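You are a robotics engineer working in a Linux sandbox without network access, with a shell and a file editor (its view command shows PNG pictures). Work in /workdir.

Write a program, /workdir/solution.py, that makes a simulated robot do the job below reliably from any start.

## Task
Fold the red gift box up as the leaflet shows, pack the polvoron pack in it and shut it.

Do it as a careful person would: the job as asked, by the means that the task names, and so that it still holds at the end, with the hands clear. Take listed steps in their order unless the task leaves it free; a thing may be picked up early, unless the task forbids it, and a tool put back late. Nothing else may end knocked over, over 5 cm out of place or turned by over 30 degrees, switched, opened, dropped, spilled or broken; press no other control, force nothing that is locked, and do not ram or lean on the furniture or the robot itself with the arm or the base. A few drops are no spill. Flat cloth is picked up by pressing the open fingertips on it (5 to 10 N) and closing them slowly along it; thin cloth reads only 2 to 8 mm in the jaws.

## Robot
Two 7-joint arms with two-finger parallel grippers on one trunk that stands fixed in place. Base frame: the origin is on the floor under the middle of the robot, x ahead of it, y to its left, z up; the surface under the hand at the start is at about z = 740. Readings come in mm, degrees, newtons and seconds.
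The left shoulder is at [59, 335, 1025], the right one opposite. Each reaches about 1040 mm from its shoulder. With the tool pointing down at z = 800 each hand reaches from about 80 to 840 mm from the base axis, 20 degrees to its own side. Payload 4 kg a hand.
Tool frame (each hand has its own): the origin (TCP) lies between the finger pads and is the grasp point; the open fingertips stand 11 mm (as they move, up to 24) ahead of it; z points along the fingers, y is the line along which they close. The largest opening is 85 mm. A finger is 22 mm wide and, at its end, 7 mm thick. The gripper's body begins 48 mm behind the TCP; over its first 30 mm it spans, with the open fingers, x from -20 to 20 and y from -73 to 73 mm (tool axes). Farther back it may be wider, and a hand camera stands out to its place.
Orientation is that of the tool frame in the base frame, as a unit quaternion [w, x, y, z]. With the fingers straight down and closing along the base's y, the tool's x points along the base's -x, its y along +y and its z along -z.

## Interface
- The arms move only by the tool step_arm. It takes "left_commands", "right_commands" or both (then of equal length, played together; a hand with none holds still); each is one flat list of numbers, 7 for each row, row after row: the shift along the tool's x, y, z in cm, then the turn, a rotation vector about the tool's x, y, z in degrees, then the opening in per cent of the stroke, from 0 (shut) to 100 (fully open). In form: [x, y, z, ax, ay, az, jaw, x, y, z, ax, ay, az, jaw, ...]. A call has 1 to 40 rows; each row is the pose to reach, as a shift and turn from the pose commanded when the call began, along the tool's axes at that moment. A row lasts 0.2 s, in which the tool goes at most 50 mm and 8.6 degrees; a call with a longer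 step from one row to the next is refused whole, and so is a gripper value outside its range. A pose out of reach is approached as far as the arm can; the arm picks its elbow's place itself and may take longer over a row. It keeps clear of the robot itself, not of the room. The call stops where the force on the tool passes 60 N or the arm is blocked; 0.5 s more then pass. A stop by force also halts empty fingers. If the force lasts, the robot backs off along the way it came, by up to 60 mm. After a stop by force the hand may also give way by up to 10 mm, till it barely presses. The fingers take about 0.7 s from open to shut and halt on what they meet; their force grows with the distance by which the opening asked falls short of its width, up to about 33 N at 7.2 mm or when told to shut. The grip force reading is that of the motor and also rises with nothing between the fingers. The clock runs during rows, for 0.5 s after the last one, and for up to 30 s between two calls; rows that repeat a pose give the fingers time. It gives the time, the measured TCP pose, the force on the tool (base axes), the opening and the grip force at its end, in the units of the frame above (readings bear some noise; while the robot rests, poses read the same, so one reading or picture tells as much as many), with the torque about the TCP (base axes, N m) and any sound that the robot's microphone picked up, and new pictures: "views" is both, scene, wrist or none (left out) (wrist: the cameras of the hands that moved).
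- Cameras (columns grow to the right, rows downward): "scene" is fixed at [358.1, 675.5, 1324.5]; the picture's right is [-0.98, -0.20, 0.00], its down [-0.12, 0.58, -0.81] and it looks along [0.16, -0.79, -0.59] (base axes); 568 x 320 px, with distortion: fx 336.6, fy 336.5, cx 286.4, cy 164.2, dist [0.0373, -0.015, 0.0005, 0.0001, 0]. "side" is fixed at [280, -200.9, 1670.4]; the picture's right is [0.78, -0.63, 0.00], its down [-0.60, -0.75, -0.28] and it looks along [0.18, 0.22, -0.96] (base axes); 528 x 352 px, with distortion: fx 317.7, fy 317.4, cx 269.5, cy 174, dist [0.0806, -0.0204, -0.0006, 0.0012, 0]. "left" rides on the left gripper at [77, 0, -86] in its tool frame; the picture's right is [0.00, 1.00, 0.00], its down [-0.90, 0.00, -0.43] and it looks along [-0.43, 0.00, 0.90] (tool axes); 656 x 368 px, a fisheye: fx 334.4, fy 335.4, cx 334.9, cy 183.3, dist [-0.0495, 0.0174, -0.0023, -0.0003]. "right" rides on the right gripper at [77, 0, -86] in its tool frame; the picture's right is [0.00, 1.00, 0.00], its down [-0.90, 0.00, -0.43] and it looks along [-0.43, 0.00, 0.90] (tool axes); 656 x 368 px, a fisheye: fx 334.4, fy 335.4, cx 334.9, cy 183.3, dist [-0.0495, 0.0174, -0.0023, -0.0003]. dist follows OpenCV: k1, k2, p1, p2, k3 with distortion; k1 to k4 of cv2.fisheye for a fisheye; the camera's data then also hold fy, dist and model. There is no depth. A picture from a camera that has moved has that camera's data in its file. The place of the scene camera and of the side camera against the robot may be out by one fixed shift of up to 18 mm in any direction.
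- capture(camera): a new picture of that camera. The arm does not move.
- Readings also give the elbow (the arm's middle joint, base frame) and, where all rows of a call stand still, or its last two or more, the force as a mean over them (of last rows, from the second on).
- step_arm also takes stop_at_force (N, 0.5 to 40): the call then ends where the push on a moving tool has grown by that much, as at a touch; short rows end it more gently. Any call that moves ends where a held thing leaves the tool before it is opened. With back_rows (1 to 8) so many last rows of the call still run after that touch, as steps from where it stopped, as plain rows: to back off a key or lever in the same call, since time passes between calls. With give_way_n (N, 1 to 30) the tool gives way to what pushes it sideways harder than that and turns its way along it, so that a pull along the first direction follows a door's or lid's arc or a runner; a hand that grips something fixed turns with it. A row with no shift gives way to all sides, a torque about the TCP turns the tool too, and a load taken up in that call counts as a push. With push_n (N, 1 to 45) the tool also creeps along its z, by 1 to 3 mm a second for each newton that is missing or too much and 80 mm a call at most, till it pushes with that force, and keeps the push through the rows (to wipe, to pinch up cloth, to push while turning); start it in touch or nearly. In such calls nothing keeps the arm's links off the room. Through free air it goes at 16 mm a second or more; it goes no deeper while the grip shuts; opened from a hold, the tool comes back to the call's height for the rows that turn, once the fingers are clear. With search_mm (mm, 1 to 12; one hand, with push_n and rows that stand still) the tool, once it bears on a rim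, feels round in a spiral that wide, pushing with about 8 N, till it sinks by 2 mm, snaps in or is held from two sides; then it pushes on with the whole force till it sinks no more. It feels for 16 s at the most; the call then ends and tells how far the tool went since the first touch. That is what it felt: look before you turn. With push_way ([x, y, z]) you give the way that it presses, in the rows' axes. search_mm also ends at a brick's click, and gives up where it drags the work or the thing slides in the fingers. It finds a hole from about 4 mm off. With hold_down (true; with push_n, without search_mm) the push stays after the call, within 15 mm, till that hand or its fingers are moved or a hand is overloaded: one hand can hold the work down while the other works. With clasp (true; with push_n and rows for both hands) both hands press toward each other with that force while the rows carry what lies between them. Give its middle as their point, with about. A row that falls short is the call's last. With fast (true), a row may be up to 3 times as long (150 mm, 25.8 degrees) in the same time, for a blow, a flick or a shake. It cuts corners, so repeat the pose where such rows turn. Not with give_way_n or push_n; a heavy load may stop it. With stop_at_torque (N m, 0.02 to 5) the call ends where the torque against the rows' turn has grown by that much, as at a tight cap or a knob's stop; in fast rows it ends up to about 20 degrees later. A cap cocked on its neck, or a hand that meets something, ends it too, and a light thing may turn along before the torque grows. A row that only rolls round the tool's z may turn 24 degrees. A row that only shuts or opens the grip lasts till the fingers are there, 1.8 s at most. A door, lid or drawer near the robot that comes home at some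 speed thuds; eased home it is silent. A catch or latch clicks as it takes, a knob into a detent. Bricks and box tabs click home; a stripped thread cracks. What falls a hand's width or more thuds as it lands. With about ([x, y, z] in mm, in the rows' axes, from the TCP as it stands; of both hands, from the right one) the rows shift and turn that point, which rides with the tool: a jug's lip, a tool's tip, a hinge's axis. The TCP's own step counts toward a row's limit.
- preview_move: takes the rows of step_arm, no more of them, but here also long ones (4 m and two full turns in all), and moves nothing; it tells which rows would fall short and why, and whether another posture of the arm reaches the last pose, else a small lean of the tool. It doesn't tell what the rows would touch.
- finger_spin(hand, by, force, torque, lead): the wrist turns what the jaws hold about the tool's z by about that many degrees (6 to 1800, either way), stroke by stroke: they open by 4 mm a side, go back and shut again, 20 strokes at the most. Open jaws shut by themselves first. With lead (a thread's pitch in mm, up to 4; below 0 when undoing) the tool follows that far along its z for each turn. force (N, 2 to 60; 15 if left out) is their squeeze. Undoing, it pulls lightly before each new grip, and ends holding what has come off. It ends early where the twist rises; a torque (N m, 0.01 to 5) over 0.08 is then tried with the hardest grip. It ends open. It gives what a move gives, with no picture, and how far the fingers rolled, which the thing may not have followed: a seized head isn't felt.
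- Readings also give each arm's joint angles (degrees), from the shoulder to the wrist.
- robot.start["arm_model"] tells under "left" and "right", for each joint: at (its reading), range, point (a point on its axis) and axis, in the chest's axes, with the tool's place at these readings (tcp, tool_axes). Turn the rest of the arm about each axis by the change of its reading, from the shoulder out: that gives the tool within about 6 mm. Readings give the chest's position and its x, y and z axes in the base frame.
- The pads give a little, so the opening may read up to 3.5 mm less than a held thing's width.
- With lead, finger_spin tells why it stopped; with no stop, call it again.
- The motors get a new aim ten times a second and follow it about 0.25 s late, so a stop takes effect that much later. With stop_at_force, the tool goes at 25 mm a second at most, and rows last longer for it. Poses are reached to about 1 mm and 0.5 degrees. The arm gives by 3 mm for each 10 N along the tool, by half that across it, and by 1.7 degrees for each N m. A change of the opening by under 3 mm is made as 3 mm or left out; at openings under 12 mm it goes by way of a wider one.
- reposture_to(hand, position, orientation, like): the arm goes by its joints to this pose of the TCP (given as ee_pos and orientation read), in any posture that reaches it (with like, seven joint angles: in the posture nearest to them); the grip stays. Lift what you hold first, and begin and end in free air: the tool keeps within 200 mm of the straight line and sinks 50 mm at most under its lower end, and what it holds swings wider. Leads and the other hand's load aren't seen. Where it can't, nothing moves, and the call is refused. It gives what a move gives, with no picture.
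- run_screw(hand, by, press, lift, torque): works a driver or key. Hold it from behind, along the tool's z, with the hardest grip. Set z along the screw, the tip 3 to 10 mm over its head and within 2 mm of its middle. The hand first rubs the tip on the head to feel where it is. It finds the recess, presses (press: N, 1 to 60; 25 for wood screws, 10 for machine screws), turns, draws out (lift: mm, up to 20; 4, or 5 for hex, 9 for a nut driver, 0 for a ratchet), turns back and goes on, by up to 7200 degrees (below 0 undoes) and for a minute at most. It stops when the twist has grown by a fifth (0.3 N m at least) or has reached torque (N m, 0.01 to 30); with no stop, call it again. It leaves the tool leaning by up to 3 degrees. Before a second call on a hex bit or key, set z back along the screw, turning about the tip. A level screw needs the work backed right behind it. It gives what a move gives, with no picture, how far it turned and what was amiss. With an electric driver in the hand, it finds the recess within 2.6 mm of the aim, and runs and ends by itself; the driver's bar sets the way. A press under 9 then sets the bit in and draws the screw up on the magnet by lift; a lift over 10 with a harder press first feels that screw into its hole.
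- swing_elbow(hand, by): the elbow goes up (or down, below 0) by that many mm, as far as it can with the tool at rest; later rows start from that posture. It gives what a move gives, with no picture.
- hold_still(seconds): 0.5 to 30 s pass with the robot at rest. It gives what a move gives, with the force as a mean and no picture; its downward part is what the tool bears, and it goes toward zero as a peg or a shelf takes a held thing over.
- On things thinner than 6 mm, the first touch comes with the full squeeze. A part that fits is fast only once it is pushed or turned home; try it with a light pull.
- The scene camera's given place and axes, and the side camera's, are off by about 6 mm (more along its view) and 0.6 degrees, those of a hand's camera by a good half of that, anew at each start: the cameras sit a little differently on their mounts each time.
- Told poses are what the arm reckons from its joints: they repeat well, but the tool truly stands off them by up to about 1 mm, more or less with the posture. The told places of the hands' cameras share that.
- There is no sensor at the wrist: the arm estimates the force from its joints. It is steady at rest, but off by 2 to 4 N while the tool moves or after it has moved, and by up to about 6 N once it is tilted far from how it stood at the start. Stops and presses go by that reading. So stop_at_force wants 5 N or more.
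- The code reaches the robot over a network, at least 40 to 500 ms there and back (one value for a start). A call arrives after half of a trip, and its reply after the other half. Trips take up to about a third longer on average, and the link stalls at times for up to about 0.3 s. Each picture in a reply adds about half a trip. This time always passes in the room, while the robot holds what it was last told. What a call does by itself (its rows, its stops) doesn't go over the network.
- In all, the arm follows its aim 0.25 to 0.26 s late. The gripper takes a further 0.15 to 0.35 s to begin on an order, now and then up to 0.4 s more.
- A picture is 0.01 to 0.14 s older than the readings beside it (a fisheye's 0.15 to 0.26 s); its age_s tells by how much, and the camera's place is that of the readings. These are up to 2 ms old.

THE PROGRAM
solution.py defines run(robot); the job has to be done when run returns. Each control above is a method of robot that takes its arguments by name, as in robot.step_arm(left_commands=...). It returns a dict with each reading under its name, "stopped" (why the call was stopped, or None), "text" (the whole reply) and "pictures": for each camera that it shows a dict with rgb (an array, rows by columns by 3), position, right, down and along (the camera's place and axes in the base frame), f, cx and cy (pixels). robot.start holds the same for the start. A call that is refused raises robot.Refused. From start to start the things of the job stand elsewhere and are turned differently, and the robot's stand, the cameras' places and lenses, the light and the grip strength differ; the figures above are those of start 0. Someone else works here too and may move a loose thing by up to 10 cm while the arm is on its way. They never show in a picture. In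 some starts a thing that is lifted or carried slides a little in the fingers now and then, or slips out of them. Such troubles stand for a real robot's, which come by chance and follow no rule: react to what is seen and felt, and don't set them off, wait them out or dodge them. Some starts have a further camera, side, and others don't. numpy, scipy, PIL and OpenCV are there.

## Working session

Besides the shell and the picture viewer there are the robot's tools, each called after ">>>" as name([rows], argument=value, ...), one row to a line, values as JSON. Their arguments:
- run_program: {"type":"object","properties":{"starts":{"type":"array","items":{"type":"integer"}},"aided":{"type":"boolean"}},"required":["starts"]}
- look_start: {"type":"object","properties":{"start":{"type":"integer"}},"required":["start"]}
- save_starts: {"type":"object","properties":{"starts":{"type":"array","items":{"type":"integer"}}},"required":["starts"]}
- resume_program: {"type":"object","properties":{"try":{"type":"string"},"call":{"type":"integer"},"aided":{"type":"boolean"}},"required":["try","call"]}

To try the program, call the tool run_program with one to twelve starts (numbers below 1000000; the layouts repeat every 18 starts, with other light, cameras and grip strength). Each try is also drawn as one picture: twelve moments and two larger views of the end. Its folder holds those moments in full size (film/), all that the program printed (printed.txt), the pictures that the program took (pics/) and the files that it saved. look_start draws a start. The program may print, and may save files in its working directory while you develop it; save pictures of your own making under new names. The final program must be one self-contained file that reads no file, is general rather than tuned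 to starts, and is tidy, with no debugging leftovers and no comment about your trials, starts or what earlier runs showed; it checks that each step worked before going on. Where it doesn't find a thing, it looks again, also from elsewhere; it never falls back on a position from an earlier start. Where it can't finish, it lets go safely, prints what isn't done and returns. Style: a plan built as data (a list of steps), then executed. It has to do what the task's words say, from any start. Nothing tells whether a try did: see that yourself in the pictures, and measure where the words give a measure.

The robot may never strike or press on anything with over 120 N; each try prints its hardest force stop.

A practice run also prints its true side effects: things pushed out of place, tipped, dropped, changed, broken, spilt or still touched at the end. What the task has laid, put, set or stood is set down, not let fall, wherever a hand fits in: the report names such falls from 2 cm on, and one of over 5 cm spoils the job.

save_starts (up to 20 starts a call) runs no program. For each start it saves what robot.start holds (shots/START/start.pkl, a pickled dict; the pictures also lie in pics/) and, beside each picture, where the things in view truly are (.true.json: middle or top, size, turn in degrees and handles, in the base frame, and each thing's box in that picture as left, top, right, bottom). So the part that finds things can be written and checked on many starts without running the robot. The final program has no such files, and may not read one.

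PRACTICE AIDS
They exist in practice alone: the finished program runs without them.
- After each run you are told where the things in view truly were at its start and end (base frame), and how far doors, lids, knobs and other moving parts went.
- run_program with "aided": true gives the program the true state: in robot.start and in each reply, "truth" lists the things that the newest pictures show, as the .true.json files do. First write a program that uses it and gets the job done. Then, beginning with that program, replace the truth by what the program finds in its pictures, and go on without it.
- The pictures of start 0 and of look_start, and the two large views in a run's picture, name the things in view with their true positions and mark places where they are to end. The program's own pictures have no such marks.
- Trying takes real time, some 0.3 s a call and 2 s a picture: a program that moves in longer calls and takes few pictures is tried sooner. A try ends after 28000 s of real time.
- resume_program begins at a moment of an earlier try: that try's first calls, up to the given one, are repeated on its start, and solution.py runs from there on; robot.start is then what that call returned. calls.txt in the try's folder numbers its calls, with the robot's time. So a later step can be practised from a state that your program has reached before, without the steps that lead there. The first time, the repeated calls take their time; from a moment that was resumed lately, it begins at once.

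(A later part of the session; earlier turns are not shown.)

View /workdir/runs/068_start777777/film.png

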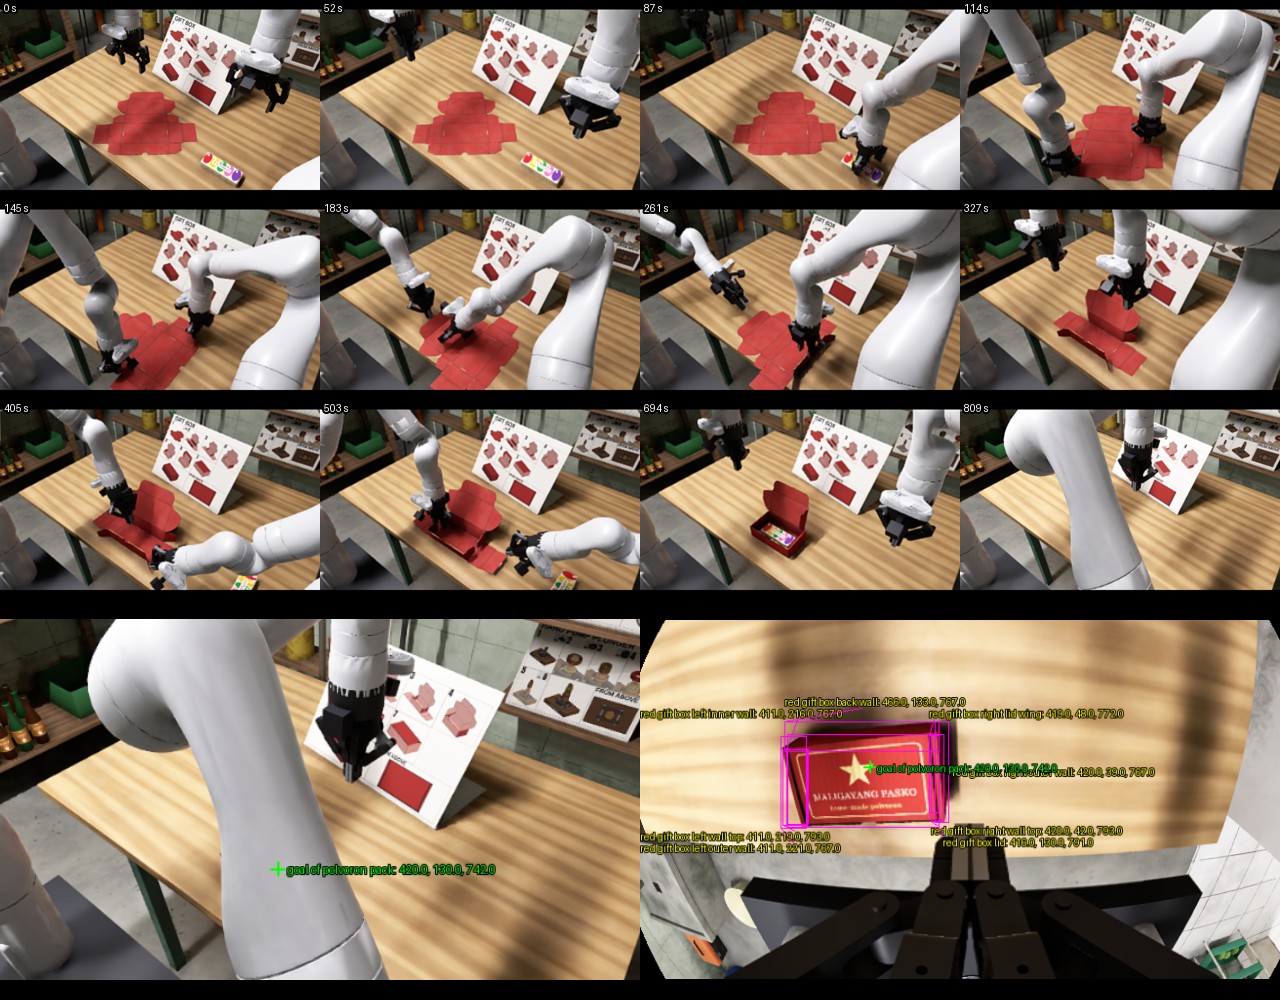

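```bash
cd /workdir && cut -c1-230 runs/068_start777777/calls.txt | sed -n 1,140p
```

```text
1 9.1 s reposture_to
2 19.4 s reposture_to
3 21.4 s step_arm
4 22.3 s step_arm
5 22.4 s capture
6 22.6 s capture
7 23.7 s step_arm
8 26.9 s step_arm
9 27.9 s step_arm
10 28.0 s capture
11 28.2 s capture
12 51.7 s step_arm
13 54.8 s step_arm
14 57.8 s step_arm
15 60.8 s step_arm
16 62.0 s step_arm
17 64.9 s step_arm
18 68.5 s step_arm
19 70.3 s step_arm
20 70.3 s capture
21 70.5 s capture
22 73.0 s step_arm
23 74.9 s step_arm
24 76.3 s reposture_to
25 78.9 s step_arm
26 79.0 s capture
27 81.3 s step_arm
28 81.4 s capture
29 85.6 s step_arm
30 87.0 s step_arm
31 90.8 s step_arm
32 92.2 s step_arm
33 93.5 s step_arm
34 95.9 s step_arm
35 96.0 s capture
36 98.1 s step_arm
37 100.7 s reposture_to
38 103.9 s step_arm
39 105.1 s step_arm
40 107.1 s step_arm
41 114.2 s step_arm
42 115.4 s step_arm
43 118.5 s step_arm
44 119.6 s step_arm
45 120.6 s step_arm
46 120.7 s capture
47 120.8 s capture
48 124.2 s step_arm
49 127.6 s reposture_to
50 129.8 s reposture_to
51 132.8 s step_arm
52 133.9 s step_arm
53 135.9 s step_arm
54 144.9 s step_arm
55 146.3 s step_arm
56 149.4 s step_arm
57 151.4 s step_arm
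58 152.3 s step_arm
59 152.4 s capture
60 152.6 s capture
61 154.2 s step_arm
62 155.2 s step_arm
63 155.2 s capture
64 155.4 s capture
65 157.6 s step_arm
66 158.6 s step_arm
67 158.7 s capture
68 158.9 s capture
69 159.8 s step_arm
70 163.0 s step_arm
71 164.0 s step_arm
72 164.1 s capture
73 164.3 s capture
74 165.9 s step_arm
75 166.9 s step_arm
76 167.0 s capture
77 167.1 s capture
78 169.9 s step_arm
79 170.7 s reposture_to
80 173.3 s step_arm
81 174.5 s step_arm
82 176.4 s step_arm
83 178.2 s step_arm
84 180.0 s step_arm
85 182.8 s step_arm
86 184.2 s step_arm
87 185.8 s step_arm
88 186.8 s step_arm
89 190.1 s step_arm
90 192.1 s step_arm
91 193.1 s step_arm
92 193.2 s capture
93 193.3 s capture
94 196.6 s step_arm
95 198.6 s reposture_to
96 201.9 s step_arm
97 203.1 s step_arm
98 204.7 s step_arm
99 206.5 s step_arm
100 208.2 s step_arm
101 211.0 s step_arm
102 213.2 s step_arm
103 214.3 s step_arm
104 215.3 s step_arm
105 217.7 s step_arm
106 220.2 s step_arm
107 221.2 s step_arm
108 221.2 s capture
109 221.4 s capture
110 224.7 s step_arm
111 228.1 s reposture_to
112 231.4 s step_arm
113 232.6 s step_arm
114 234.2 s step_arm
115 238.5 s step_arm
116 240.7 s step_arm
117 242.7 s step_arm
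118 245.5 s step_arm
119 246.7 s step_arm
120 247.7 s step_arm
121 250.4 s step_arm
122 252.2 s step_arm
123 253.9 s step_arm
124 254.0 s capture
125 254.2 s capture
126 258.4 s reposture_to
127 261.1 s step_arm
128 262.5 s step_arm
129 264.7 s step_arm
130 269.9 s step_arm
131 271.9 s step_arm
132 274.4 s step_arm
133 276.4 s step_arm
134 278.4 s step_arm
135 281.0 s step_arm
136 283.6 s step_arm
137 284.8 s step_arm
138 285.9 s step_arm
139 289.7 s step_arm
140 292.3 s step_arm
```

```bash
cd /workdir && sed -n 1,700p solution.py
```

```text
"""Fold the red gift box, put the polvoron pack in it and shut it.

Lengths are in mm and angles in degrees. The box frame has its origin on the table under the
middle of the box's floor, X along the box, Y toward the lid and Z up. The wrist cameras fit a
jointed model of the card to the pictures; every step of PLAN is checked against that fit.
"""
from contextlib import suppress
from functools import partial, reduce
from typing import Callable, NamedTuple

import cv2
import numpy as np
from scipy.spatial.transform import Rotation

HANDS = ("left", "right")
EX, EY, EZ = np.eye(3)


class Trouble(Exception):
    """A step can't go on as planned."""


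def sin(a):
    return np.sin(np.radians(a))


def cos(a):
    return np.cos(np.radians(a))


def wrap(a, middle=0.0):
    return (a - middle + 180) % 360 - 180 + middle


def turn(axis, a):
    return Rotation.from_rotvec(np.asarray(axis, float) * a, degrees=True).as_matrix()


def level(a):
    """Unit vector in the X-Y plane."""
    return np.array([cos(a), sin(a), 0.0])


def upright(a):
    """Unit vector in the Y-Z plane, in which the lid swings."""
    return np.array([0.0, cos(a), sin(a)])


# ---------------------------------------------------------------- hands and motion

ROLL_MIDDLE = {"left": -48.0, "right": 48.0}   # camera azimuth at the middle of the wrist's travel


def tip_ahead(opening):
    """How far the fingertips stand ahead of the TCP."""
    swing = 37.0 - (85.0 - opening) / 2
    return 11.0 + np.sqrt(57.4 ** 2 - swing ** 2) - np.sqrt(57.4 ** 2 - 37.0 ** 2)


def tool_axes(azimuth, lean_x, lean_y):
    """Tool axes of a hand that points down, its camera toward azimuth, and is then leaned."""
    return turn((-lean_y, lean_x, 0), 1) @ turn(EZ, azimuth) @ np.diag([1.0, -1.0, -1.0])


def tool_angles(axes):
    """The inverse of tool_axes."""
    up = -axes[:, 2]
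    lean = np.degrees(np.arccos(np.clip(up[2], -1, 1))) * up[:2] / (np.hypot(*up[:2]) + 1e-12)
    x = turn((-lean[1], lean[0], 0), -1) @ axes[:, 0]
    return np.degrees(np.arctan2(x[1], x[0])), lean[0], lean[1]


class Tip(NamedTuple):
    """A hand's pose: the point `spot` (tool x, y) of the plane of its fingertips lies at `at`."""
    at: tuple
    azimuth: float
    lean: float = 0.0
    toward: float = 0.0
    opening: float = 0.0
    spot: tuple = (0.0, 0.0)

    @classmethod
    def along(cls, at, body, camera, opening=0.0):
        """The pose whose body lies in the direction `body` and its camera toward `camera`."""
        z = -body / np.linalg.norm(body)
        x = camera - z * (z @ camera)
        x = x / np.linalg.norm(x)
        azimuth, lean_x, lean_y = tool_angles(np.c_[x, np.cross(z, x), z])
        toward = np.degrees(np.arctan2(lean_y, lean_x))
        return cls(at, azimuth, np.hypot(lean_x, lean_y), toward, opening)

    @property
    def axes(self):
        return tool_axes(self.azimuth, *(self.lean * level(self.toward)[:2]))

    def moved(self, *shift):
        return self._replace(at=np.add(self.at, shift))

    def touching(self, push, gap=0.0):
        """Shut fingers set back so that their corner meets a card through `at`, facing `push`."""
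        x, y, _ = self.axes.T
        corner = 11 * x * np.clip(3 * x @ push, -1, 1) + 7 * y * np.clip(3 * y @ push, -1, 1)
        return self.moved(*(-corner - push * (CARD / 2 + gap)))

    def above(self, height):
        return self.moved(0, 0, max(0.0, height - self.at[2]))


class Frame(NamedTuple):
    """A thing's place: its origin in the base frame, its turn about the vertical and about its own Y."""
    origin: np.ndarray
    yaw: float
    slant: float = 0.0

    @property
    def axes(self):
        return turn(EZ, self.yaw) @ turn(EY, self.slant)

    def state(self, hand, tip):
        """Fingertip place, azimuth, leans and opening of a Tip in this frame, in base terms."""
        azimuth, *lean = tool_angles(self.axes @ tip.axes)
        at = self.origin + self.axes @ (tip.at - tip.axes[:, :2] @ tip.spot)
        return np.r_[at, wrap(azimuth, ROLL_MIDDLE[hand]), lean, tip.opening]


class Arms:
    """Moves both hands through waypoints and keeps track of what they were last told."""

    def __init__(self, robot):
        self.robot = robot
        self.reading = robot.start
        self.sounds = []
        self.state = {}
        for hand in HANDS:
            self.state[hand] = self.measured(hand, np.clip(self.reading[hand + "_width"], 0, 85))

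    def measured(self, hand, opening):
        w, *xyz = self.reading[hand + "_orientation"]
        axes = Rotation.from_quat([*xyz, w]).as_matrix()
        azimuth, *lean = tool_angles(axes)
        near = self.state[hand][3] if hand in self.state else ROLL_MIDDLE[hand]
        at = self.reading[hand + "_ee_pos"] + axes[:, 2] * tip_ahead(opening)
        return np.r_[at, wrap(azimuth, near), lean, opening]

    def width(self, hand):
        return self.reading[hand + "_width"]

    def grip(self, hand):
        return self.reading[hand + "_grasp_force"]

    def heard(self, noise):
        return any(noise in sound for sound in self.sounds)

    @staticmethod
    def _tcp(state):
        axes = tool_axes(*state[3:6])
        return state[:3] - axes[:, 2] * tip_ahead(state[6]), axes

    def _commands(self, hand, rows):
        start, start_axes = self._tcp(self.state[hand])
        numbers = []
        for row in rows:
            at, axes = self._tcp(row)
            numbers += [*(start_axes.T @ (at - start) / 10),
                        *Rotation.from_matrix(start_axes.T @ axes).as_rotvec(degrees=True),
                        np.clip(row[6] / 0.85, 0, 100)]
        return [float(n) for n in numbers]

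    def _rows(self, ways, step, swing, hold):
        """Cuts the waypoints into rows, both hands reaching their n-th waypoint together."""
        rows = {hand: [self.state[hand]] for hand in ways}
        for i in range(max(len(way) for way in ways.values())):
            legs = {hand: way[min(i, len(way) - 1)] - rows[hand][-1] for hand, way in ways.items()}
            need = max(max(np.linalg.norm(d[:3]) / step, (abs(d[3]) + np.hypot(d[4], d[5])) / swing,
                           abs(d[6]) / 20) for d in legs.values())
            count = max(1, int(np.ceil(need - 1e-6)))
            for hand, leg in legs.items():
                rows[hand] += [rows[hand][-1] + leg * k / count for k in range(1, count + 1)]
        return {hand: way[1:] + way[-1:] * hold for hand, way in rows.items()}

    def follow(self, ways, step=35.0, swing=7.5, hold=1, carrying=False, **options):
        """Runs through the states in `ways`; `step` and `swing` are the most that a row moves."""
        rows = self._rows(ways, step, swing, hold)
        ends = {**self.state, **{hand: way[-1] for hand, way in rows.items()}}
        for _ in range(len(max(rows.values(), key=len)) // 40 + 10):
            if not any(rows.values()):
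                return
            batch = {hand: way[:40] for hand, way in rows.items()}
            stopped, short = self._play(batch, options)
            done = self._nearest_row(batch) + 1 if stopped or short else len(next(iter(batch.values())))
            self.state.update({hand: way[done - 1] for hand, way in batch.items()})
            aims = dict(self.state)
            self.state.update({hand: self.measured(hand, aims[hand][6]) for hand in (HANDS if stopped else short)})
            if any(np.linalg.norm(self.state[hand][:3] - aims[hand][:3]) > 30 for hand in short):
                raise Trouble("a hand can't reach that far")
            if stopped and "stop_at_force" in options:
                return
            # Card that slides between open jaws is told as a thing that has left the tool.
            if stopped and (carrying or "left the tool" not in stopped):
                raise Trouble(stopped)
            rows = {hand: way[done:] for hand, way in rows.items()}
            if stopped:
                rows = {hand: rows.get(hand) or [ends[hand]] for hand in HANDS}
            if (stopped or short) and any(rows.values()):
                rows = self._rows(rows, step, swing, 0)
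        raise Trouble("the arms keep stopping")

    def _play(self, batch, options):
        """One call of step_arm. Returns why it stopped, and the hands that fell short."""
        commands = {hand + "_commands": self._commands(hand, way) for hand, way in batch.items()}
        try:
            self.reading = self.robot.step_arm(**commands, **options)
        except self.robot.Refused as refusal:
            raise Trouble(f"a move was refused: {refusal}") from refusal
        text = self.reading["text"]
        self.sounds += [line for line in text.split("\n") if "heard" in line]
        return self.reading["stopped"], [hand for hand in batch if f"{hand} hand out of reach" in text]

    def settle(self):
        """In free air a hand stands where it was told to, so a difference is left over from a stop."""
        for hand, state in self.state.items():
            actual = self.measured(hand, state[6])
            if np.abs(actual - state).max() > 2:
                self.state[hand] = actual

    def reposture(self, hand, state, joints):
        """Goes to a state in the posture nearest to the joint angles."""
        at, axes = self._tcp(state)
        *xyz, w = Rotation.from_matrix(axes).as_quat().tolist()
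        try:
            self.reading = self.robot.reposture_to(hand=hand, position=at.tolist(), orientation=[w, *xyz],
                                                   like=list(joints))
        except self.robot.Refused as refusal:
            raise Trouble(f"a change of posture was refused: {refusal}") from refusal
        self.state[hand] = state
        if self.reading["stopped"]:
            self.state = {hand: self.measured(hand, self.state[hand][6]) for hand in HANDS}
            raise Trouble(self.reading["stopped"])

    def _nearest_row(self, batch):
        miss = sum(np.abs(np.array(way) - self.measured(hand, np.clip(self.width(hand), 0, 85))).sum(1)
                   for hand, way in batch.items())
        return int(np.argmin(miss))


# ---------------------------------------------------------------- the card

CARD = 1.7
PACK_LENGTH, PACK_WIDTH, PACK_HEIGHT = 135.0, 52.0, 26.0


class Panel(NamedTuple):
    """A stiff piece of the blank as it lies flat, hinged to its parent."""
    parent: str
    pivot: tuple
    outward: float
    outline: list


def mirrored(half):
    return half + [(-x, y) for x, y in reversed(half)]


def blank():
    notch = [(10 * cos(a), -102 + 10 * sin(a)) for a in (0, 36, 72)]
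    panels = {
        "floor": Panel("", (0, 0), 0, mirrored([(90.8, -51), (90.8, 51)])),
        "front": Panel("floor", (0, -51), -90, mirrored([(88.4, -51), (88.4, -102)] + notch)),
        "back": Panel("floor", (0, 51), 90, mirrored([(88.4, 51), (88.4, 103.2)])),
        "lid": Panel("back", (0, 103.2), 90, mirrored([(82.4, 103.2), (82.4, 202.8)])),
        "tuck": Panel("lid", (0, 202.8), 90, mirrored(
            [(78.5, 202.8), (78.5, 229), (76.5, 236), (71.5, 243.5), (64, 248), (58, 249)])),
    }
    ear = [(88.4, 53), (131.5, 53), (135, 57), (135, 85.3), (110.5, 99.5), (88.4, 100.8)]
    wing = [(82.4, 105.3), (89, 106.5), (95.3, 109.3), (103.8, 115.5), (112.5, 125.3), (126.3, 147),
            (126.3, 182.8), (82.4, 198)]
    right_half = {
        "outer": ("floor", 90.8, [(90.8, -51), (142.8, -51), (142.8, 51), (90.8, 51)]),
        "top": ("{} outer", 142.8, [(142.8, -48.3), (147.5, -48.3), (147.5, 48.3), (142.8, 48.3)]),
        "inner": ("{} top", 147.5, [(147.5, -48.3), (198, -45.5), (198, 45.5), (147.5, 48.3)]),
        "front ear": ("front", 88.4, [(x, -y) for x, y in ear]),
        "back ear": ("back", 88.4, ear),
        "wing": ("lid", 82.4, wing),
    }
    for side, s in SIDES.items():
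        for name, (parent, hinge, outline) in right_half.items():
            panels[f"{side} {name}"] = Panel(parent.format(side), (s * hinge, 0), 90 - 90 * s,
                                             [(s * x, y) for x, y in outline])
    return panels


def rim(outline, spacing=5.0):
    """Points round an outline, and the outline's direction at each."""
    points, directions = [], []
    for a, b in zip(np.array(outline), np.roll(outline, -1, axis=0)):
        length = np.linalg.norm(b - a)
        count = max(1, round(length / spacing))
        for k in range(count):
            points.append([*(a + (b - a) * (k + 0.5) / count), CARD / 2])
            directions.append([*((b - a) / length), 0])
    return np.array(points), np.array(directions)


SIDES = {"left": -1, "right": 1}
PANELS = blank()
FOLDS = [name for name in PANELS if name != "floor"]
RIMS = {name: rim(panel.outline) for name, panel in PANELS.items()}
FACES = {name: np.concatenate([np.linspace(a, b, 5, endpoint=False)
                               for a, b in zip(panel.outline, np.roll(panel.outline, -1, axis=0))])
         for name, panel in PANELS.items()}


def pack_print():
    """Points of the purple, green and red ovals on the pack's top, in the pack's frame."""
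    oval = np.array([(r * 11.3 * cos(a), r * 23 * sin(a), PACK_HEIGHT)
                     for r, step in ((0.5, 90), (0.9, 30)) for a in range(0, 360, step)])
    return {"purple": oval + (51.5, 0, 0), "green": oval[np.abs(oval[:, 1]) > 10], "red": oval - (51.5, 0, 0)}


def placed(box):
    """Rotation and shift that take each flat panel to its place in the base frame."""
    places = {"floor": (turn(EZ, box["yaw"]), np.array([box["x"], box["y"], box["z"]]))}
    for name in FOLDS:
        panel = PANELS[name]
        rotation, shift = places[panel.parent]
        fold, pivot = turn(level(panel.outward - 90), box[name]), np.r_[panel.pivot, CARD / 2]
        places[name] = rotation @ fold, shift + rotation @ (pivot - fold @ pivot)
    return places


def rims(box):
    """Points, directions and face normals along the edges of all panels."""
    parts = [(RIMS[name][0] @ rotation.T + shift, RIMS[name][1] @ rotation.T,
              np.tile(rotation[:, 2], (len(RIMS[name][0]), 1)))
             for name, (rotation, shift) in placed(box).items()]
    return [np.concatenate(part) for part in zip(*parts)]


# ---------------------------------------------------------------- seeing

SEAT = {"dx": 3.0, "dy": 3.0, "dz": 5.0, "rx": 0.4, "ry": 0.4, "rz": 0.4}   # how far a camera may sit off
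SEATS = {f"{hand} {name}": spread for hand in HANDS for name, spread in SEAT.items()}
DISC = cv2.getStructuringElement(cv2.MORPH_ELLIPSE, (7, 7))


def sample(image, pixels):
    rows = pixels.reshape(-1, *pixels.shape[-2:]).astype(np.float32)
    return cv2.remap(image, rows[..., 0], rows[..., 1], cv2.INTER_LINEAR).reshape(pixels.shape[:-1])


class View:
    """One picture of a hand's camera."""

    def __init__(self, hand, picture):
        self.hand, self.picture = hand, picture
        rgb = cv2.GaussianBlur(picture["rgb"].astype(np.float32), (0, 0), 0.7)
        r, g, b = rgb.transpose(2, 0, 1)
        redness = (r - g - 0.5 * (g - b)) / (r + g + 30)
< truncated lines 359-390 >
...  return mask

    def mismatch(self, known):
        """How many pixels the model and the picture disagree on, beyond a constant."""
        return float(np.vdot(self.cover(known), self.penalty))

    def overlap(self, known):
        """Pixels that are card in both the model and the picture, and in either of them."""
        cover, card = self.cover(known) > 0, self.card > 0
        blobs = cv2.connectedComponents(card.astype(np.uint8))[1]
        card &= np.isin(blobs, blobs[cover])
        return np.array([self.clear[cover & card].sum(), self.clear[cover | card].sum()])

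    def edges(self, known, reach):
        """Matches the model's outline with the card's, which may lie `reach` pixels off."""
        points, directions, faces = rims(known)
        at = self.pixels(points, known)
        along = self.pixels(points + directions, known) - at
        length = np.linalg.norm(along, axis=1)
        normal = along[:, ::-1] * (1, -1) / (length[:, None] + 1e-9)
        cover, beside = self.cover(known), np.arange(3, 6)[:, None, None] * normal
        ahead, behind = sample(cover, at + beside).max(0), sample(cover, at - beside).max(0)
        normal = normal * np.where(ahead < behind, 1, -1)[:, None]
        face = np.sign(((self.pixels(points + faces, known) - at) * normal).sum(1)) * CARD / 2
        at = self.pixels(points + faces * face[:, None], known)

        steps = np.arange(-reach - 3, reach + 3.01, 0.5)[:, None]
        line = at + steps[..., None] * normal
        redness, clear = sample(self.redness, line), sample(self.clear, line)
        fall = redness[4:-8] - redness[8:-4]
        plausible = (redness[:-12] > 0.17) & (redness[12:] < 0.13) & (clear[12:] > 0.5)
        score = fall * plausible * np.exp(-0.5 * (steps[6:-6] / reach) ** 2)
        best = score.argmax(0)
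        near = np.abs(np.arange(len(fall))[:, None] - best) <= 3
        weight = np.maximum(fall - 0.3 * fall[best, np.arange(len(best))], 0) * near + 1e-9
        target = at + normal * ((weight * steps[6:-6]).sum(0) / weight.sum(0))[:, None]
        shows = (np.minimum(ahead, behind) < 0.1) & (length > 0.25) & (clear[len(steps) // 2 + 6] > 0.9)
        return Edges(self, shows, face[shows], normal[shows], target[shows], score.max(0)[shows] > 0.03)


class Edges(NamedTuple):
    """The rim points that should show against the background in a view, and where they were found."""
    view: View
    shows: np.ndarray
    face: np.ndarray
    normal: np.ndarray
    target: np.ndarray
    found: np.ndarray

    def misses(self, known, points, faces):
        at = self.view.pixels(points[self.shows] + faces[self.shows] * self.face[:, None], known)
        return ((at - self.target) * self.normal).sum(1)


class Fit(NamedTuple):
    """Values of the model, and the shares of the card's outline and area that they explain."""
    values: dict
    outline: float
    area: float

    @property
    def is_good(self):
        return (self.outline > 0.5 and self.area > 0.93) or (self.outline > 0.85 and self.area > 0.88)


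def fit(views, guess, spread, reaches=(14, 10, 7, 5, 3, 3)):
    """Moves the values named in `spread` (their likely errors) till model and pictures agree."""
    names, prior = list(spread), 1 / np.array(list(spread.values()), float) ** 2
    known = dict(guess)

    def misses(values):
        points, _, faces = rims(values)
        return np.concatenate([e.misses(values, points, faces) for e in edges])

    for reach in reaches:
        edges = [view.edges(known, reach) for view in views]
        found = np.concatenate([e.found for e in edges])
        miss = misses(known)
        slopes = np.array([(misses({**known, name: known[name] + 0.05}) - miss) / 0.05 for name in names]).T
        away = np.array([known[name] - guess[name] for name in names])
        change = np.zeros(len(names))
        for _ in range(5):
            weight = 0.5 * found / (1 + ((miss + slopes @ change) / (0.4 * reach)) ** 2) ** 2
            system = slopes.T @ (slopes * weight[:, None]) + np.diag(prior)
            change = -np.linalg.solve(system, slopes.T @ (weight * miss) + prior * away)
        known.update({name: known[name] + step for name, step in zip(names, change)})
    hits = (found & (np.abs(miss + slopes @ change) < 1.5)).sum()
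    both, either = sum(view.overlap(known) for view in views)
    return Fit(known, hits / max(len(miss), 60), both / max(either, 1))


def mismatch(views, values):
    return sum(view.mismatch(values) for view in views)


def explain(views, guesses, spread, folds):
    """The best fit from the guesses, the likeliest first; the `folds` named may stand at any angle."""
    cost = partial(mismatch, views)

    def better(result, rival):
        return rival if rival.area > result.area + 0.005 else result

    def improved(result):
        for name in folds:
            angles = range(-50 if name.endswith(("ear", "lid")) else 0, 91, 10)
            other = min(({**result.values, name: angle} for angle in angles), key=cost)
            if cost(other) < cost(result.values) - 100:
                result = better(result, fit(views, other, spread))
        return result

    fits = [fit(views, guess, spread) for guess in guesses]
    best = improved(reduce(better, fits))
    return best if best.area > 0.97 else reduce(better, map(improved, fits), best)


def relocated(views, guess, reach):
    """The guess, shifted by up to `reach` and turned to where it covers the card best."""
    cost = partial(mismatch, views)

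    def settled(values):
        for step in (30, 15, 6):
            before = None
            while values is not before:
                before = values
                values = min([values] + [{**values, name: values[name] + sign * size} for sign in (-1, 1)
                                         for name, size in (("x", step), ("y", step), ("yaw", step / 3))], key=cost)
        return values

    xs, ys = (guess[name] + np.arange(-far, far + 1, 75) for name, far in zip("xy", reach))
    rough = [min(({**guess, "x": x, "y": y, "yaw": wrap(guess["yaw"] + swing)} for x in xs for y in ys), key=cost)
             for swing in range(0, 360, 30)]
    return min(map(settled, [guess, *sorted(rough, key=cost)[:5]]), key=cost)


class Match(NamedTuple):
    """The sum and the median of how well the pack's colours match (0 to 1) if it lies in a frame."""
    score: float
    quality: float
    frame: Frame


def search(views, known, centre, reach, slant, cell=12):
    """Finds the pack by its print within `reach` of `centre`, its lower end on the table."""
    def best_place(centre, reach, cell, yaw):
        x, y = np.meshgrid(*(c + np.arange(-r, r + cell / 2, cell) for c, r in zip(centre, reach)))
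        places = np.c_[x.ravel(), y.ravel(), np.full(x.size, known["z"] + PACK_LENGTH / 2 * abs(sin(slant)))]
        matches = []
        for colour, points in pack_print().items():
            points = places[:, None] + points @ Frame(places[0], yaw, slant).axes.T
            total, weight = 0.003, 0.01
            for view in views:
                pixels = view.pixels(points, known)
                clear = sample(view.clear, pixels)
                total, weight = total + clear * sample(view.colours[colour], pixels), weight + clear
            matches.append((total / weight).mean(1))
        best = np.sum(matches, axis=0).argmax()
        return Match(np.sum(matches, axis=0)[best], np.median(matches, axis=0)[best],
                     Frame(places[best], wrap(yaw), slant))

    def refined(match):
        for scale in (1, 0.35, 0.12):
            match = max((best_place(match.frame.origin[:2], (cell * scale,) * 2, cell * scale / 3,
                                    match.frame.yaw + 4 * scale * k) for k in range(-3, 4)), key=lambda m: m.score)
        return match

    rough = sorted((best_place(centre, reach, cell, yaw) for yaw in range(0, 360, 12)), key=lambda m: -m.score)
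    return max(map(refined, rough[:10]), key=lambda m: m.score)


# ---------------------------------------------------------------- what the robot knows

TABLE = 740.0
POSE = {"x": 20.0, "y": 20.0, "yaw": 5.0}   # how far the box may shift unnoticed during a step
LOOKOUTS = ((440, 80, 0, 290, 220), (400, 80, 180, 290, 220),    # places for pictures of the whole
            (440, -40, 0, 300, 260), (420, 200, 180, 300, 280))   # table, as views_from takes them
RESTS = {"left": (420, 460), "right": (420, -260)}   # where a hand is out of the other's way
POSTURES = {"left": (-22, 21, -42, 92, 15, 73, -25),    # six joint angles, and the camera's
            "right": (5, 33, -48, 76, 25, 82, 55)}      # azimuth when the seventh is zero


class Job:
    """The arms, and what has been seen of the box and the pack."""

    def __init__(self, robot):
        self.robot, self.arms = robot, Arms(robot)
        self.known = {**dict.fromkeys([*POSE, *FOLDS, *SEATS], 0.0), "z": TABLE}
        self.loose = {**SEATS, "z": 8.0}   # values that each fit still has to find
        self.pack = None
        self.attempt = 0

    def __getitem__(self, name):
        return self.known[name]

    def frame(self, x, y, yaw=0.0):
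        return Frame(np.array([x, y, self["z"]]), yaw)

    @property
    def box(self):
        return self.frame(self["x"], self["y"], self["yaw"])

    @property
    def headroom(self):
        """A height at which fingertips pass over everything."""
        return max(80.0, rims(self.known)[0][:, 2].max() - self["z"] + 35)

    def together(self, ways, frame=None, **options):
        frame = frame or self.box
        self.arms.follow({hand: [frame.state(hand, tip) for tip in tips] for hand, tips in ways.items()},
                         **options)

    def move(self, hand, *tips, **options):
        self.together({hand: tips}, **options)

    def rise(self):
        """Lifts the hands over everything. One that leans far from the robot must straighten for it."""
        top = self["z"] + self.headroom
        ways = {hand: [np.r_[state[:2], top, state[3], min(state[4], 25), state[5:]]]
                for hand, state in self.arms.state.items() if state[2] < top - 1}
        if ways:
            self.arms.follow(ways, hold=0)

    def roll(self, goals):
        """Turns the wrists on the spot to the azimuths of the goal states."""
        ways = {hand: [np.r_[self.arms.state[hand][:3], goal[3], self.arms.state[hand][4:]]]
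                for hand, goal in goals.items() if abs(goal[3] - self.arms.state[hand][3]) > 30}
        if ways:
            self.arms.follow(ways, swing=20, hold=0)

    def square_elbow(self, hand, state):
        """Takes the arm to a state with its elbow up and a little out, clear of the other arm."""
        *posture, heading = POSTURES[hand]
        posture = [*posture, SIDES[hand] * (state[3] - heading)]
        swung = abs(self.arms.reading[hand + "_joint angles"][2] - posture[2]) > 20
        if swung or np.abs(state - self.arms.state[hand]).max() > 1:
            self.arms.reposture(hand, state, posture)

    def ready(self, tips, frame=None):
        """Turns the hands at their lookouts as the tips need them."""
        self.roll({hand: (frame or self.box).state(hand, tip) for hand, tip in tips.items()})
        for hand in tips:
            self.square_elbow(hand, self.arms.state[hand])

    def approach(self, tips, frame=None):
        """From the lookouts over everything, and then down, to the tips."""
        for hand, state in self.arms.state.items():
            if hand not in tips and state[2] > self["z"] + 240:
                self.arms.follow({hand: [np.r_[RESTS[hand], state[2:]]]}, hold=0)
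        self.ready(tips, frame)
        self.together({hand: [tip.above(self.headroom), tip] for hand, tip in tips.items()}, frame)

    def capture(self, hands=HANDS):
        return [View(hand, self.robot.capture(camera=hand)["pictures"][hand]) for hand in hands]

    def views_from(self, x, y, azimuth, height=260, apart=150):
        """Pictures from two lookouts on either side of a place."""
        self.rise()
        goals = {hand: self.frame(x, y).state(hand, Tip((0, -side * apart, height), azimuth))
                 for hand, side in SIDES.items()}
        self.arms.follow({hand: [np.r_[goal[:3], self.arms.state[hand][3], goal[4:]]]
                          for hand, goal in goals.items()}, hold=0)
        self.roll(goals)
        self.arms.follow({hand: [goal] for hand, goal in goals.items()}, hold=1)
        self.arms.settle()
        return self.capture()

    def look(self, *outcomes):
        """Finds the box anew; `outcomes` are fold angles that the last step may have left."""
        facing = abs(wrap(self["yaw"], -90) + 90) < 45 and self["front"] > 45
        shutting = any(outcome.get("lid", 0) > 45 for outcome in outcomes)   # best seen from behind
        x, y = np.clip(self["x"], 360, 440), np.clip(self["y"], 0, 150)
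        near = [(x + 60, y + 30, 0), (x - 10, y, 180)][::-1 if facing and not shutting else 1]
        views = []
        for lookout in (*near, *LOOKOUTS):
            views = views[-2:] + self.views_from(*lookout)
            if self.locate(views, outcomes):
                return views
        raise Trouble("the box can't be made out")

    def locate(self, views, outcomes=(), reach=(150, 150)):
        """Fits the box to the views, searching within `reach` if it isn't where it was."""
        guesses = [{**self.known, **outcome} for outcome in (*outcomes, {})]
        changing = {name: 20.0 for outcome in outcomes for name in outcome}
        spread = {**POSE, **dict.fromkeys(FOLDS, 1.5), **changing, **self.loose}
        best = explain(views, guesses, spread, changing)
        if not best.is_good:
            guesses = [relocated(views, guess, reach) for guess in guesses]
            best = explain(views, guesses, spread, changing)
        if not best.is_good and not self.loose:
            best = explain(views, guesses, {**spread, **dict.fromkeys(FOLDS, 10.0), **changing}, FOLDS)
        if best.is_good:
            self.known = best.values
        return best.is_good

    def spot_pack(self, views, centre, reach, slants=(0,)):
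        match = max((search(views, self.known, centre, reach, slant) for slant in slants), key=lambda m: m.score)
        self.pack = match.frame if match.quality > 0.5 else None
        return self.pack is not None

    def withdraw(self):
        """Opens the jaws a little and draws the hands back along their fingers, then up."""
        for hand, state in self.arms.state.items():
            if state[2] < self["z"] + self.headroom:
                loose = np.r_[state[:6], min(85, max(state[6], self.arms.width(hand)) + 20)]
                back = loose - np.r_[70 * tool_axes(*state[3:6])[:, 2], 0, 0, 0, 0]
                for way in (loose, back):
                    with suppress(Trouble):
                        self.arms.follow({hand: [way]}, step=15, hold=2)
        with suppress(Trouble):
            self.rise()
```

```bash
cd /workdir && cut -c1-200 runs/068_start777777/calls.txt | sed -n 141,400p | tr '\n' ';' ; echo; ls runs/068_start777777/film runs/068_start777777/pics | head -150; for d in runs/068_*; do echo "== $d"; cat $d/printed.txt | cut -c1-220; cmp $d/solution.py solution.py; done
```

```text
141 293.7 s step_arm;142 295.5 s step_arm;143 296.4 s step_arm;144 296.5 s capture;145 296.7 s capture;146 299.7 s step_arm;147 303.1 s step_arm;148 305.9 s reposture_to;149 308.5 s step_arm;150 309.9 s step_arm;151 312.1 s step_arm;152 316.2 s step_arm;153 318.4 s step_arm;154 319.8 s step_arm;155 321.2 s step_arm;156 323.8 s step_arm;157 326.8 s step_arm;158 328.5 s step_arm;159 328.6 s capture;160 328.8 s capture;161 330.9 s step_arm;162 334.3 s reposture_to;163 338.9 s reposture_to;164 341.9 s step_arm;165 343.3 s step_arm;166 344.9 s step_arm;167 346.7 s step_arm;168 348.5 s step_arm;169 351.5 s step_arm;170 352.9 s step_arm;171 354.4 s step_arm;172 355.8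 s step_arm;173 357.8 s step_arm;174 359.8 s step_arm;175 360.7 s step_arm;176 360.8 s capture;177 361.0 s capture;178 363.6 s step_arm;179 365.8 s reposture_to;180 368.8 s reposture_to;181 372.0 s step_arm;182 373.3 s step_arm;183 374.9 s step_arm;184 376.8 s step_arm;185 378.6 s step_arm;186 381.6 s step_arm;187 383.0 s step_arm;188 384.6 s step_arm;189 386.0 s step_arm;190 387.9 s step_arm;191 389.7 s step_arm;192 390.7 s step_arm;193 390.8 s capture;194 391.0 s capture;195 396.4 s step_arm;196 402.0 s reposture_to;197 404.8 s step_arm;198 406.2 s step_arm;199 407.6 s step_arm;200 409.1 s step_arm;201 414.1 s step_arm;202 417.3 s step_arm;203 419.5 s step_arm;204 424.5 s step_arm;205 427.7 s step_arm;206 429.5 s step_arm;207 431.0 s step_arm;208 432.9 s step_arm;209 437.5 s step_arm;210 438.6 s step_arm;211 438.7 s capture;212 438.9 s capture;213 443.9 s step_arm;214 450.9 s reposture_to;215 454.3 s reposture_to;216 457.3 s step_arm;217 458.7 s step_arm;218 460.1 s step_arm;219 461.8 s step_arm;220 466.8 s step_arm;221 470.0 s step_arm;222 472.2 s step_arm;223 477.2 s step_arm;224 480.4 s step_arm;225 482.2 s step_arm;226 483.6 s step_arm;227 485.3 s step_arm;228 490.1 s step_arm;229 491.1 s step_arm;230 491.2 s capture;231 491.4 s capture;232 494.9 s reposture_to;233 498.2 s reposture_to;234 501.2 s step_arm;235 502.8 s step_arm;236 504.9 s step_arm;237 506.3 s step_arm;238 507.2 s step_arm;239 508.8 s step_arm;240 512.0 s step_arm;241 514.6 s step_arm;242 516.0 s step_arm;243 520.1 s step_arm;244 523.3 s step_arm;245 524.9 s step_arm;246 527.3 s step_arm;247 530.7 s step_arm;248 532.1 s step_arm;249 533.9 s step_arm;250 536.0 s step_arm;251 538.0 s step_arm;252 540.6 s step_arm;253 541.6 s step_arm;254 542.8 s step_arm;255 544.7 s step_arm;256 545.9 s step_arm;257 547.9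 s step_arm;258 549.5 s step_arm;259 550.8 s step_arm;260 551.8 s step_arm;261 551.8 s capture;262 552.0 s capture;263 554.9 s reposture_to;264 558.2 s step_arm;265 559.8 s step_arm;266 561.6 s step_arm;267 563.0 s step_arm;268 564.0 s step_arm;269 565.5 s step_arm;270 568.7 s step_arm;271 571.4 s step_arm;272 572.8 s step_arm;273 576.9 s step_arm;274 580.1 s step_arm;275 581.7 s step_arm;276 584.1 s step_arm;277 587.5 s step_arm;278 588.8 s step_arm;279 590.4 s step_arm;280 592.6 s step_arm;281 594.6 s step_arm;282 597.1 s step_arm;283 599.1 s step_arm;284 600.9 s step_arm;285 602.5 s step_arm;286 603.6 s step_arm;287 604.6 s step_arm;288 604.7 s capture;289 604.9 s capture;290 608.5 s step_arm;291 611.5 s step_arm;292 617.5 s reposture_to;293 620.7 s step_arm;294 620.8 s capture;295 622.8 s step_arm;296 622.9 s capture;297 626.7 s step_arm;298 628.1 s step_arm;299 635.3 s step_arm;300 636.7 s step_arm;301 638.0 s step_arm;302 640.4 s step_arm;303 640.5 s capture;304 642.4 s step_arm;305 644.9 s step_arm;306 646.9 s step_arm;307 647.9 s step_arm;308 647.9 s capture;309 648.1 s capture;310 651.0 s step_arm;311 653.6 s reposture_to;312 656.2 s step_arm;313 658.7 s step_arm;314 661.7 s step_arm;315 663.6 s step_arm;316 665.9 s step_arm;317 667.5 s step_arm;318 669.1 s step_arm;319 673.1 s step_arm;320 676.7 s step_arm;321 679.1 s step_arm;322 680.5 s step_arm;323 681.4 s step_arm;324 684.0 s step_arm;325 685.8 s step_arm;326 687.5 s step_arm;327 687.6 s capture;328 687.7 s capture;329 690.6 s step_arm;330 693.8 s reposture_to;331 696.7 s step_arm;332 698.5 s step_arm;333 701.9 s reposture_to;334 705.2 s step_arm;335 707.2 s step_arm;336 709.5 s step_arm;337 710.4 s step_arm;338 712.0 s step_arm;339 716.0 s step_arm;340 719.6 s step_arm;341 721.6 s step_arm;342 723.0 s step_arm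;343 723.9 s step_arm;344 725.9 s step_arm;345 727.8 s step_arm;346 729.0 s step_arm;347 729.1 s capture;348 729.2 s capture;349 732.1 s step_arm;350 733.9 s step_arm;351 735.6 s step_arm;352 738.0 s reposture_to;353 740.0 s step_arm;354 742.2 s step_arm;355 744.1 s step_arm;356 747.8 s step_arm;357 751.2 s step_arm;358 752.6 s step_arm;359 754.8 s step_arm;360 755.9 s step_arm;361 757.0 s step_arm;362 762.0 s step_arm;363 767.4 s step_arm;364 769.2 s step_arm;365 770.3 s step_arm;366 771.3 s step_arm;367 773.1 s step_arm;368 774.9 s step_arm;369 776.9 s step_arm;370 779.1 s step_arm;371 780.5 s step_arm;372 782.0 s step_arm;373 785.0 s step_arm;374 786.0 s step_arm;375 786.1 s capture;376 786.5 s capture;377 790.3 s step_arm;378 793.3 s step_arm;379 794.9 s reposture_to;380 797.3 s step_arm;381 799.7 s step_arm;382 801.5 s step_arm;383 802.2 s step_arm;384 805.0 s step_arm;385 808.1 s step_arm;386 809.1 s step_arm;387 809.1 s capture;388 809.3 s capture;
runs/068_start777777/film:
00_0s.png
01_52s.png
02_87s.png
03_114s.png
04_145s.png
05_183s.png
06_261s.png
07_327s.png
08_405s.png
09_503s.png
10_694s.png
11_809s.png

runs/068_start777777/pics:
000_left.json
000_left.png
000_right.json
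000_right.png
000_scene.json
000_scene.png
000_side.json
000_side.png
007_left.json
007_left.png
008_right.json
008_right.png
013_left.json
013_left.png
014_right.json
014_right.png
027_left.json
027_left.png
028_right.json
028_right.png
034_right.json
034_right.png
036_right.json
036_right.png
046_right.json
046_right.png
061_left.json
061_left.png
062_right.json
062_right.png
077_left.json
077_left.png
078_right.json
078_right.png
082_left.json
082_left.png
083_right.json
083_right.png
086_left.json
086_left.png
087_right.json
087_right.png
092_left.json
092_left.png
093_right.json
093_right.png
096_left.json
096_left.png
097_right.json
097_right.png
115_left.json
115_left.png
116_right.json
116_right.png
133_left.json
133_left.png
134_right.json
134_right.png
151_left.json
151_left.png
152_right.json
152_right.png
174_left.json
174_left.png
175_right.json
175_right.png
191_left.json
191_left.png
192_right.json
192_right.png
209_left.json
209_left.png
210_right.json
210_right.png
228_left.json
228_left.png
229_right.json
229_right.png
248_left.json
248_left.png
249_right.json
249_right.png
269_left.json
269_left.png
270_right.json
270_right.png
302_left.json
302_left.png
303_right.json
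303_right.png
331_left.json
331_left.png
332_right.json
332_right.png
337_right.json
337_right.png
340_right.json
340_right.png
347_right.json
347_right.png
352_left.json
352_left.png
353_right.json
353_right.png
372_left.json
372_left.png
373_right.json
373_right.png
393_left.json
393_left.png
394_right.json
394_right.png
423_left.json
423_left.png
424_right.json
424_right.png
435_left.json
435_left.png
436_right.json
436_right.png
== runs/068_start1000
The box is folded, packed and shut.
== runs/068_start20001
The box is folded, packed and shut.
== runs/068_start45
Trouble while trying to put the pack into the box: stopped in row 6 (right hand): the held thing left the tool; the commanded pose is now the measured one
The box is folded, packed and shut.
== runs/068_start46
The box is folded, packed and shut.
== runs/068_start47
Trouble while trying to put the pack into the box: stopped in row 6 (right hand): the held thing left the tool; the commanded pose is now the measured one
The box is folded, packed and shut.
== runs/068_start48
The box is folded, packed and shut.
== runs/068_start49
Trouble while trying to put the pack into the box: stopped in row 11 (right hand): the held thing left the tool; the commanded pose is now the measured one
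The box is folded, packed and shut.
== runs/068_start50
The box is folded, packed and shut.
== runs/068_start51
The box is folded, packed and shut.
== runs/068_start52
The box is folded, packed and shut.
== runs/068_start53
The box is folded, packed and shut.
== runs/068_start777777
Trouble while trying to raise and lock the right end: stopped in row 2 (right hand): the force on the tool passed its limit at 60 N (the readings are from after the stop); the commanded pose is now the measured one
The box is folded, packed and shut.
```

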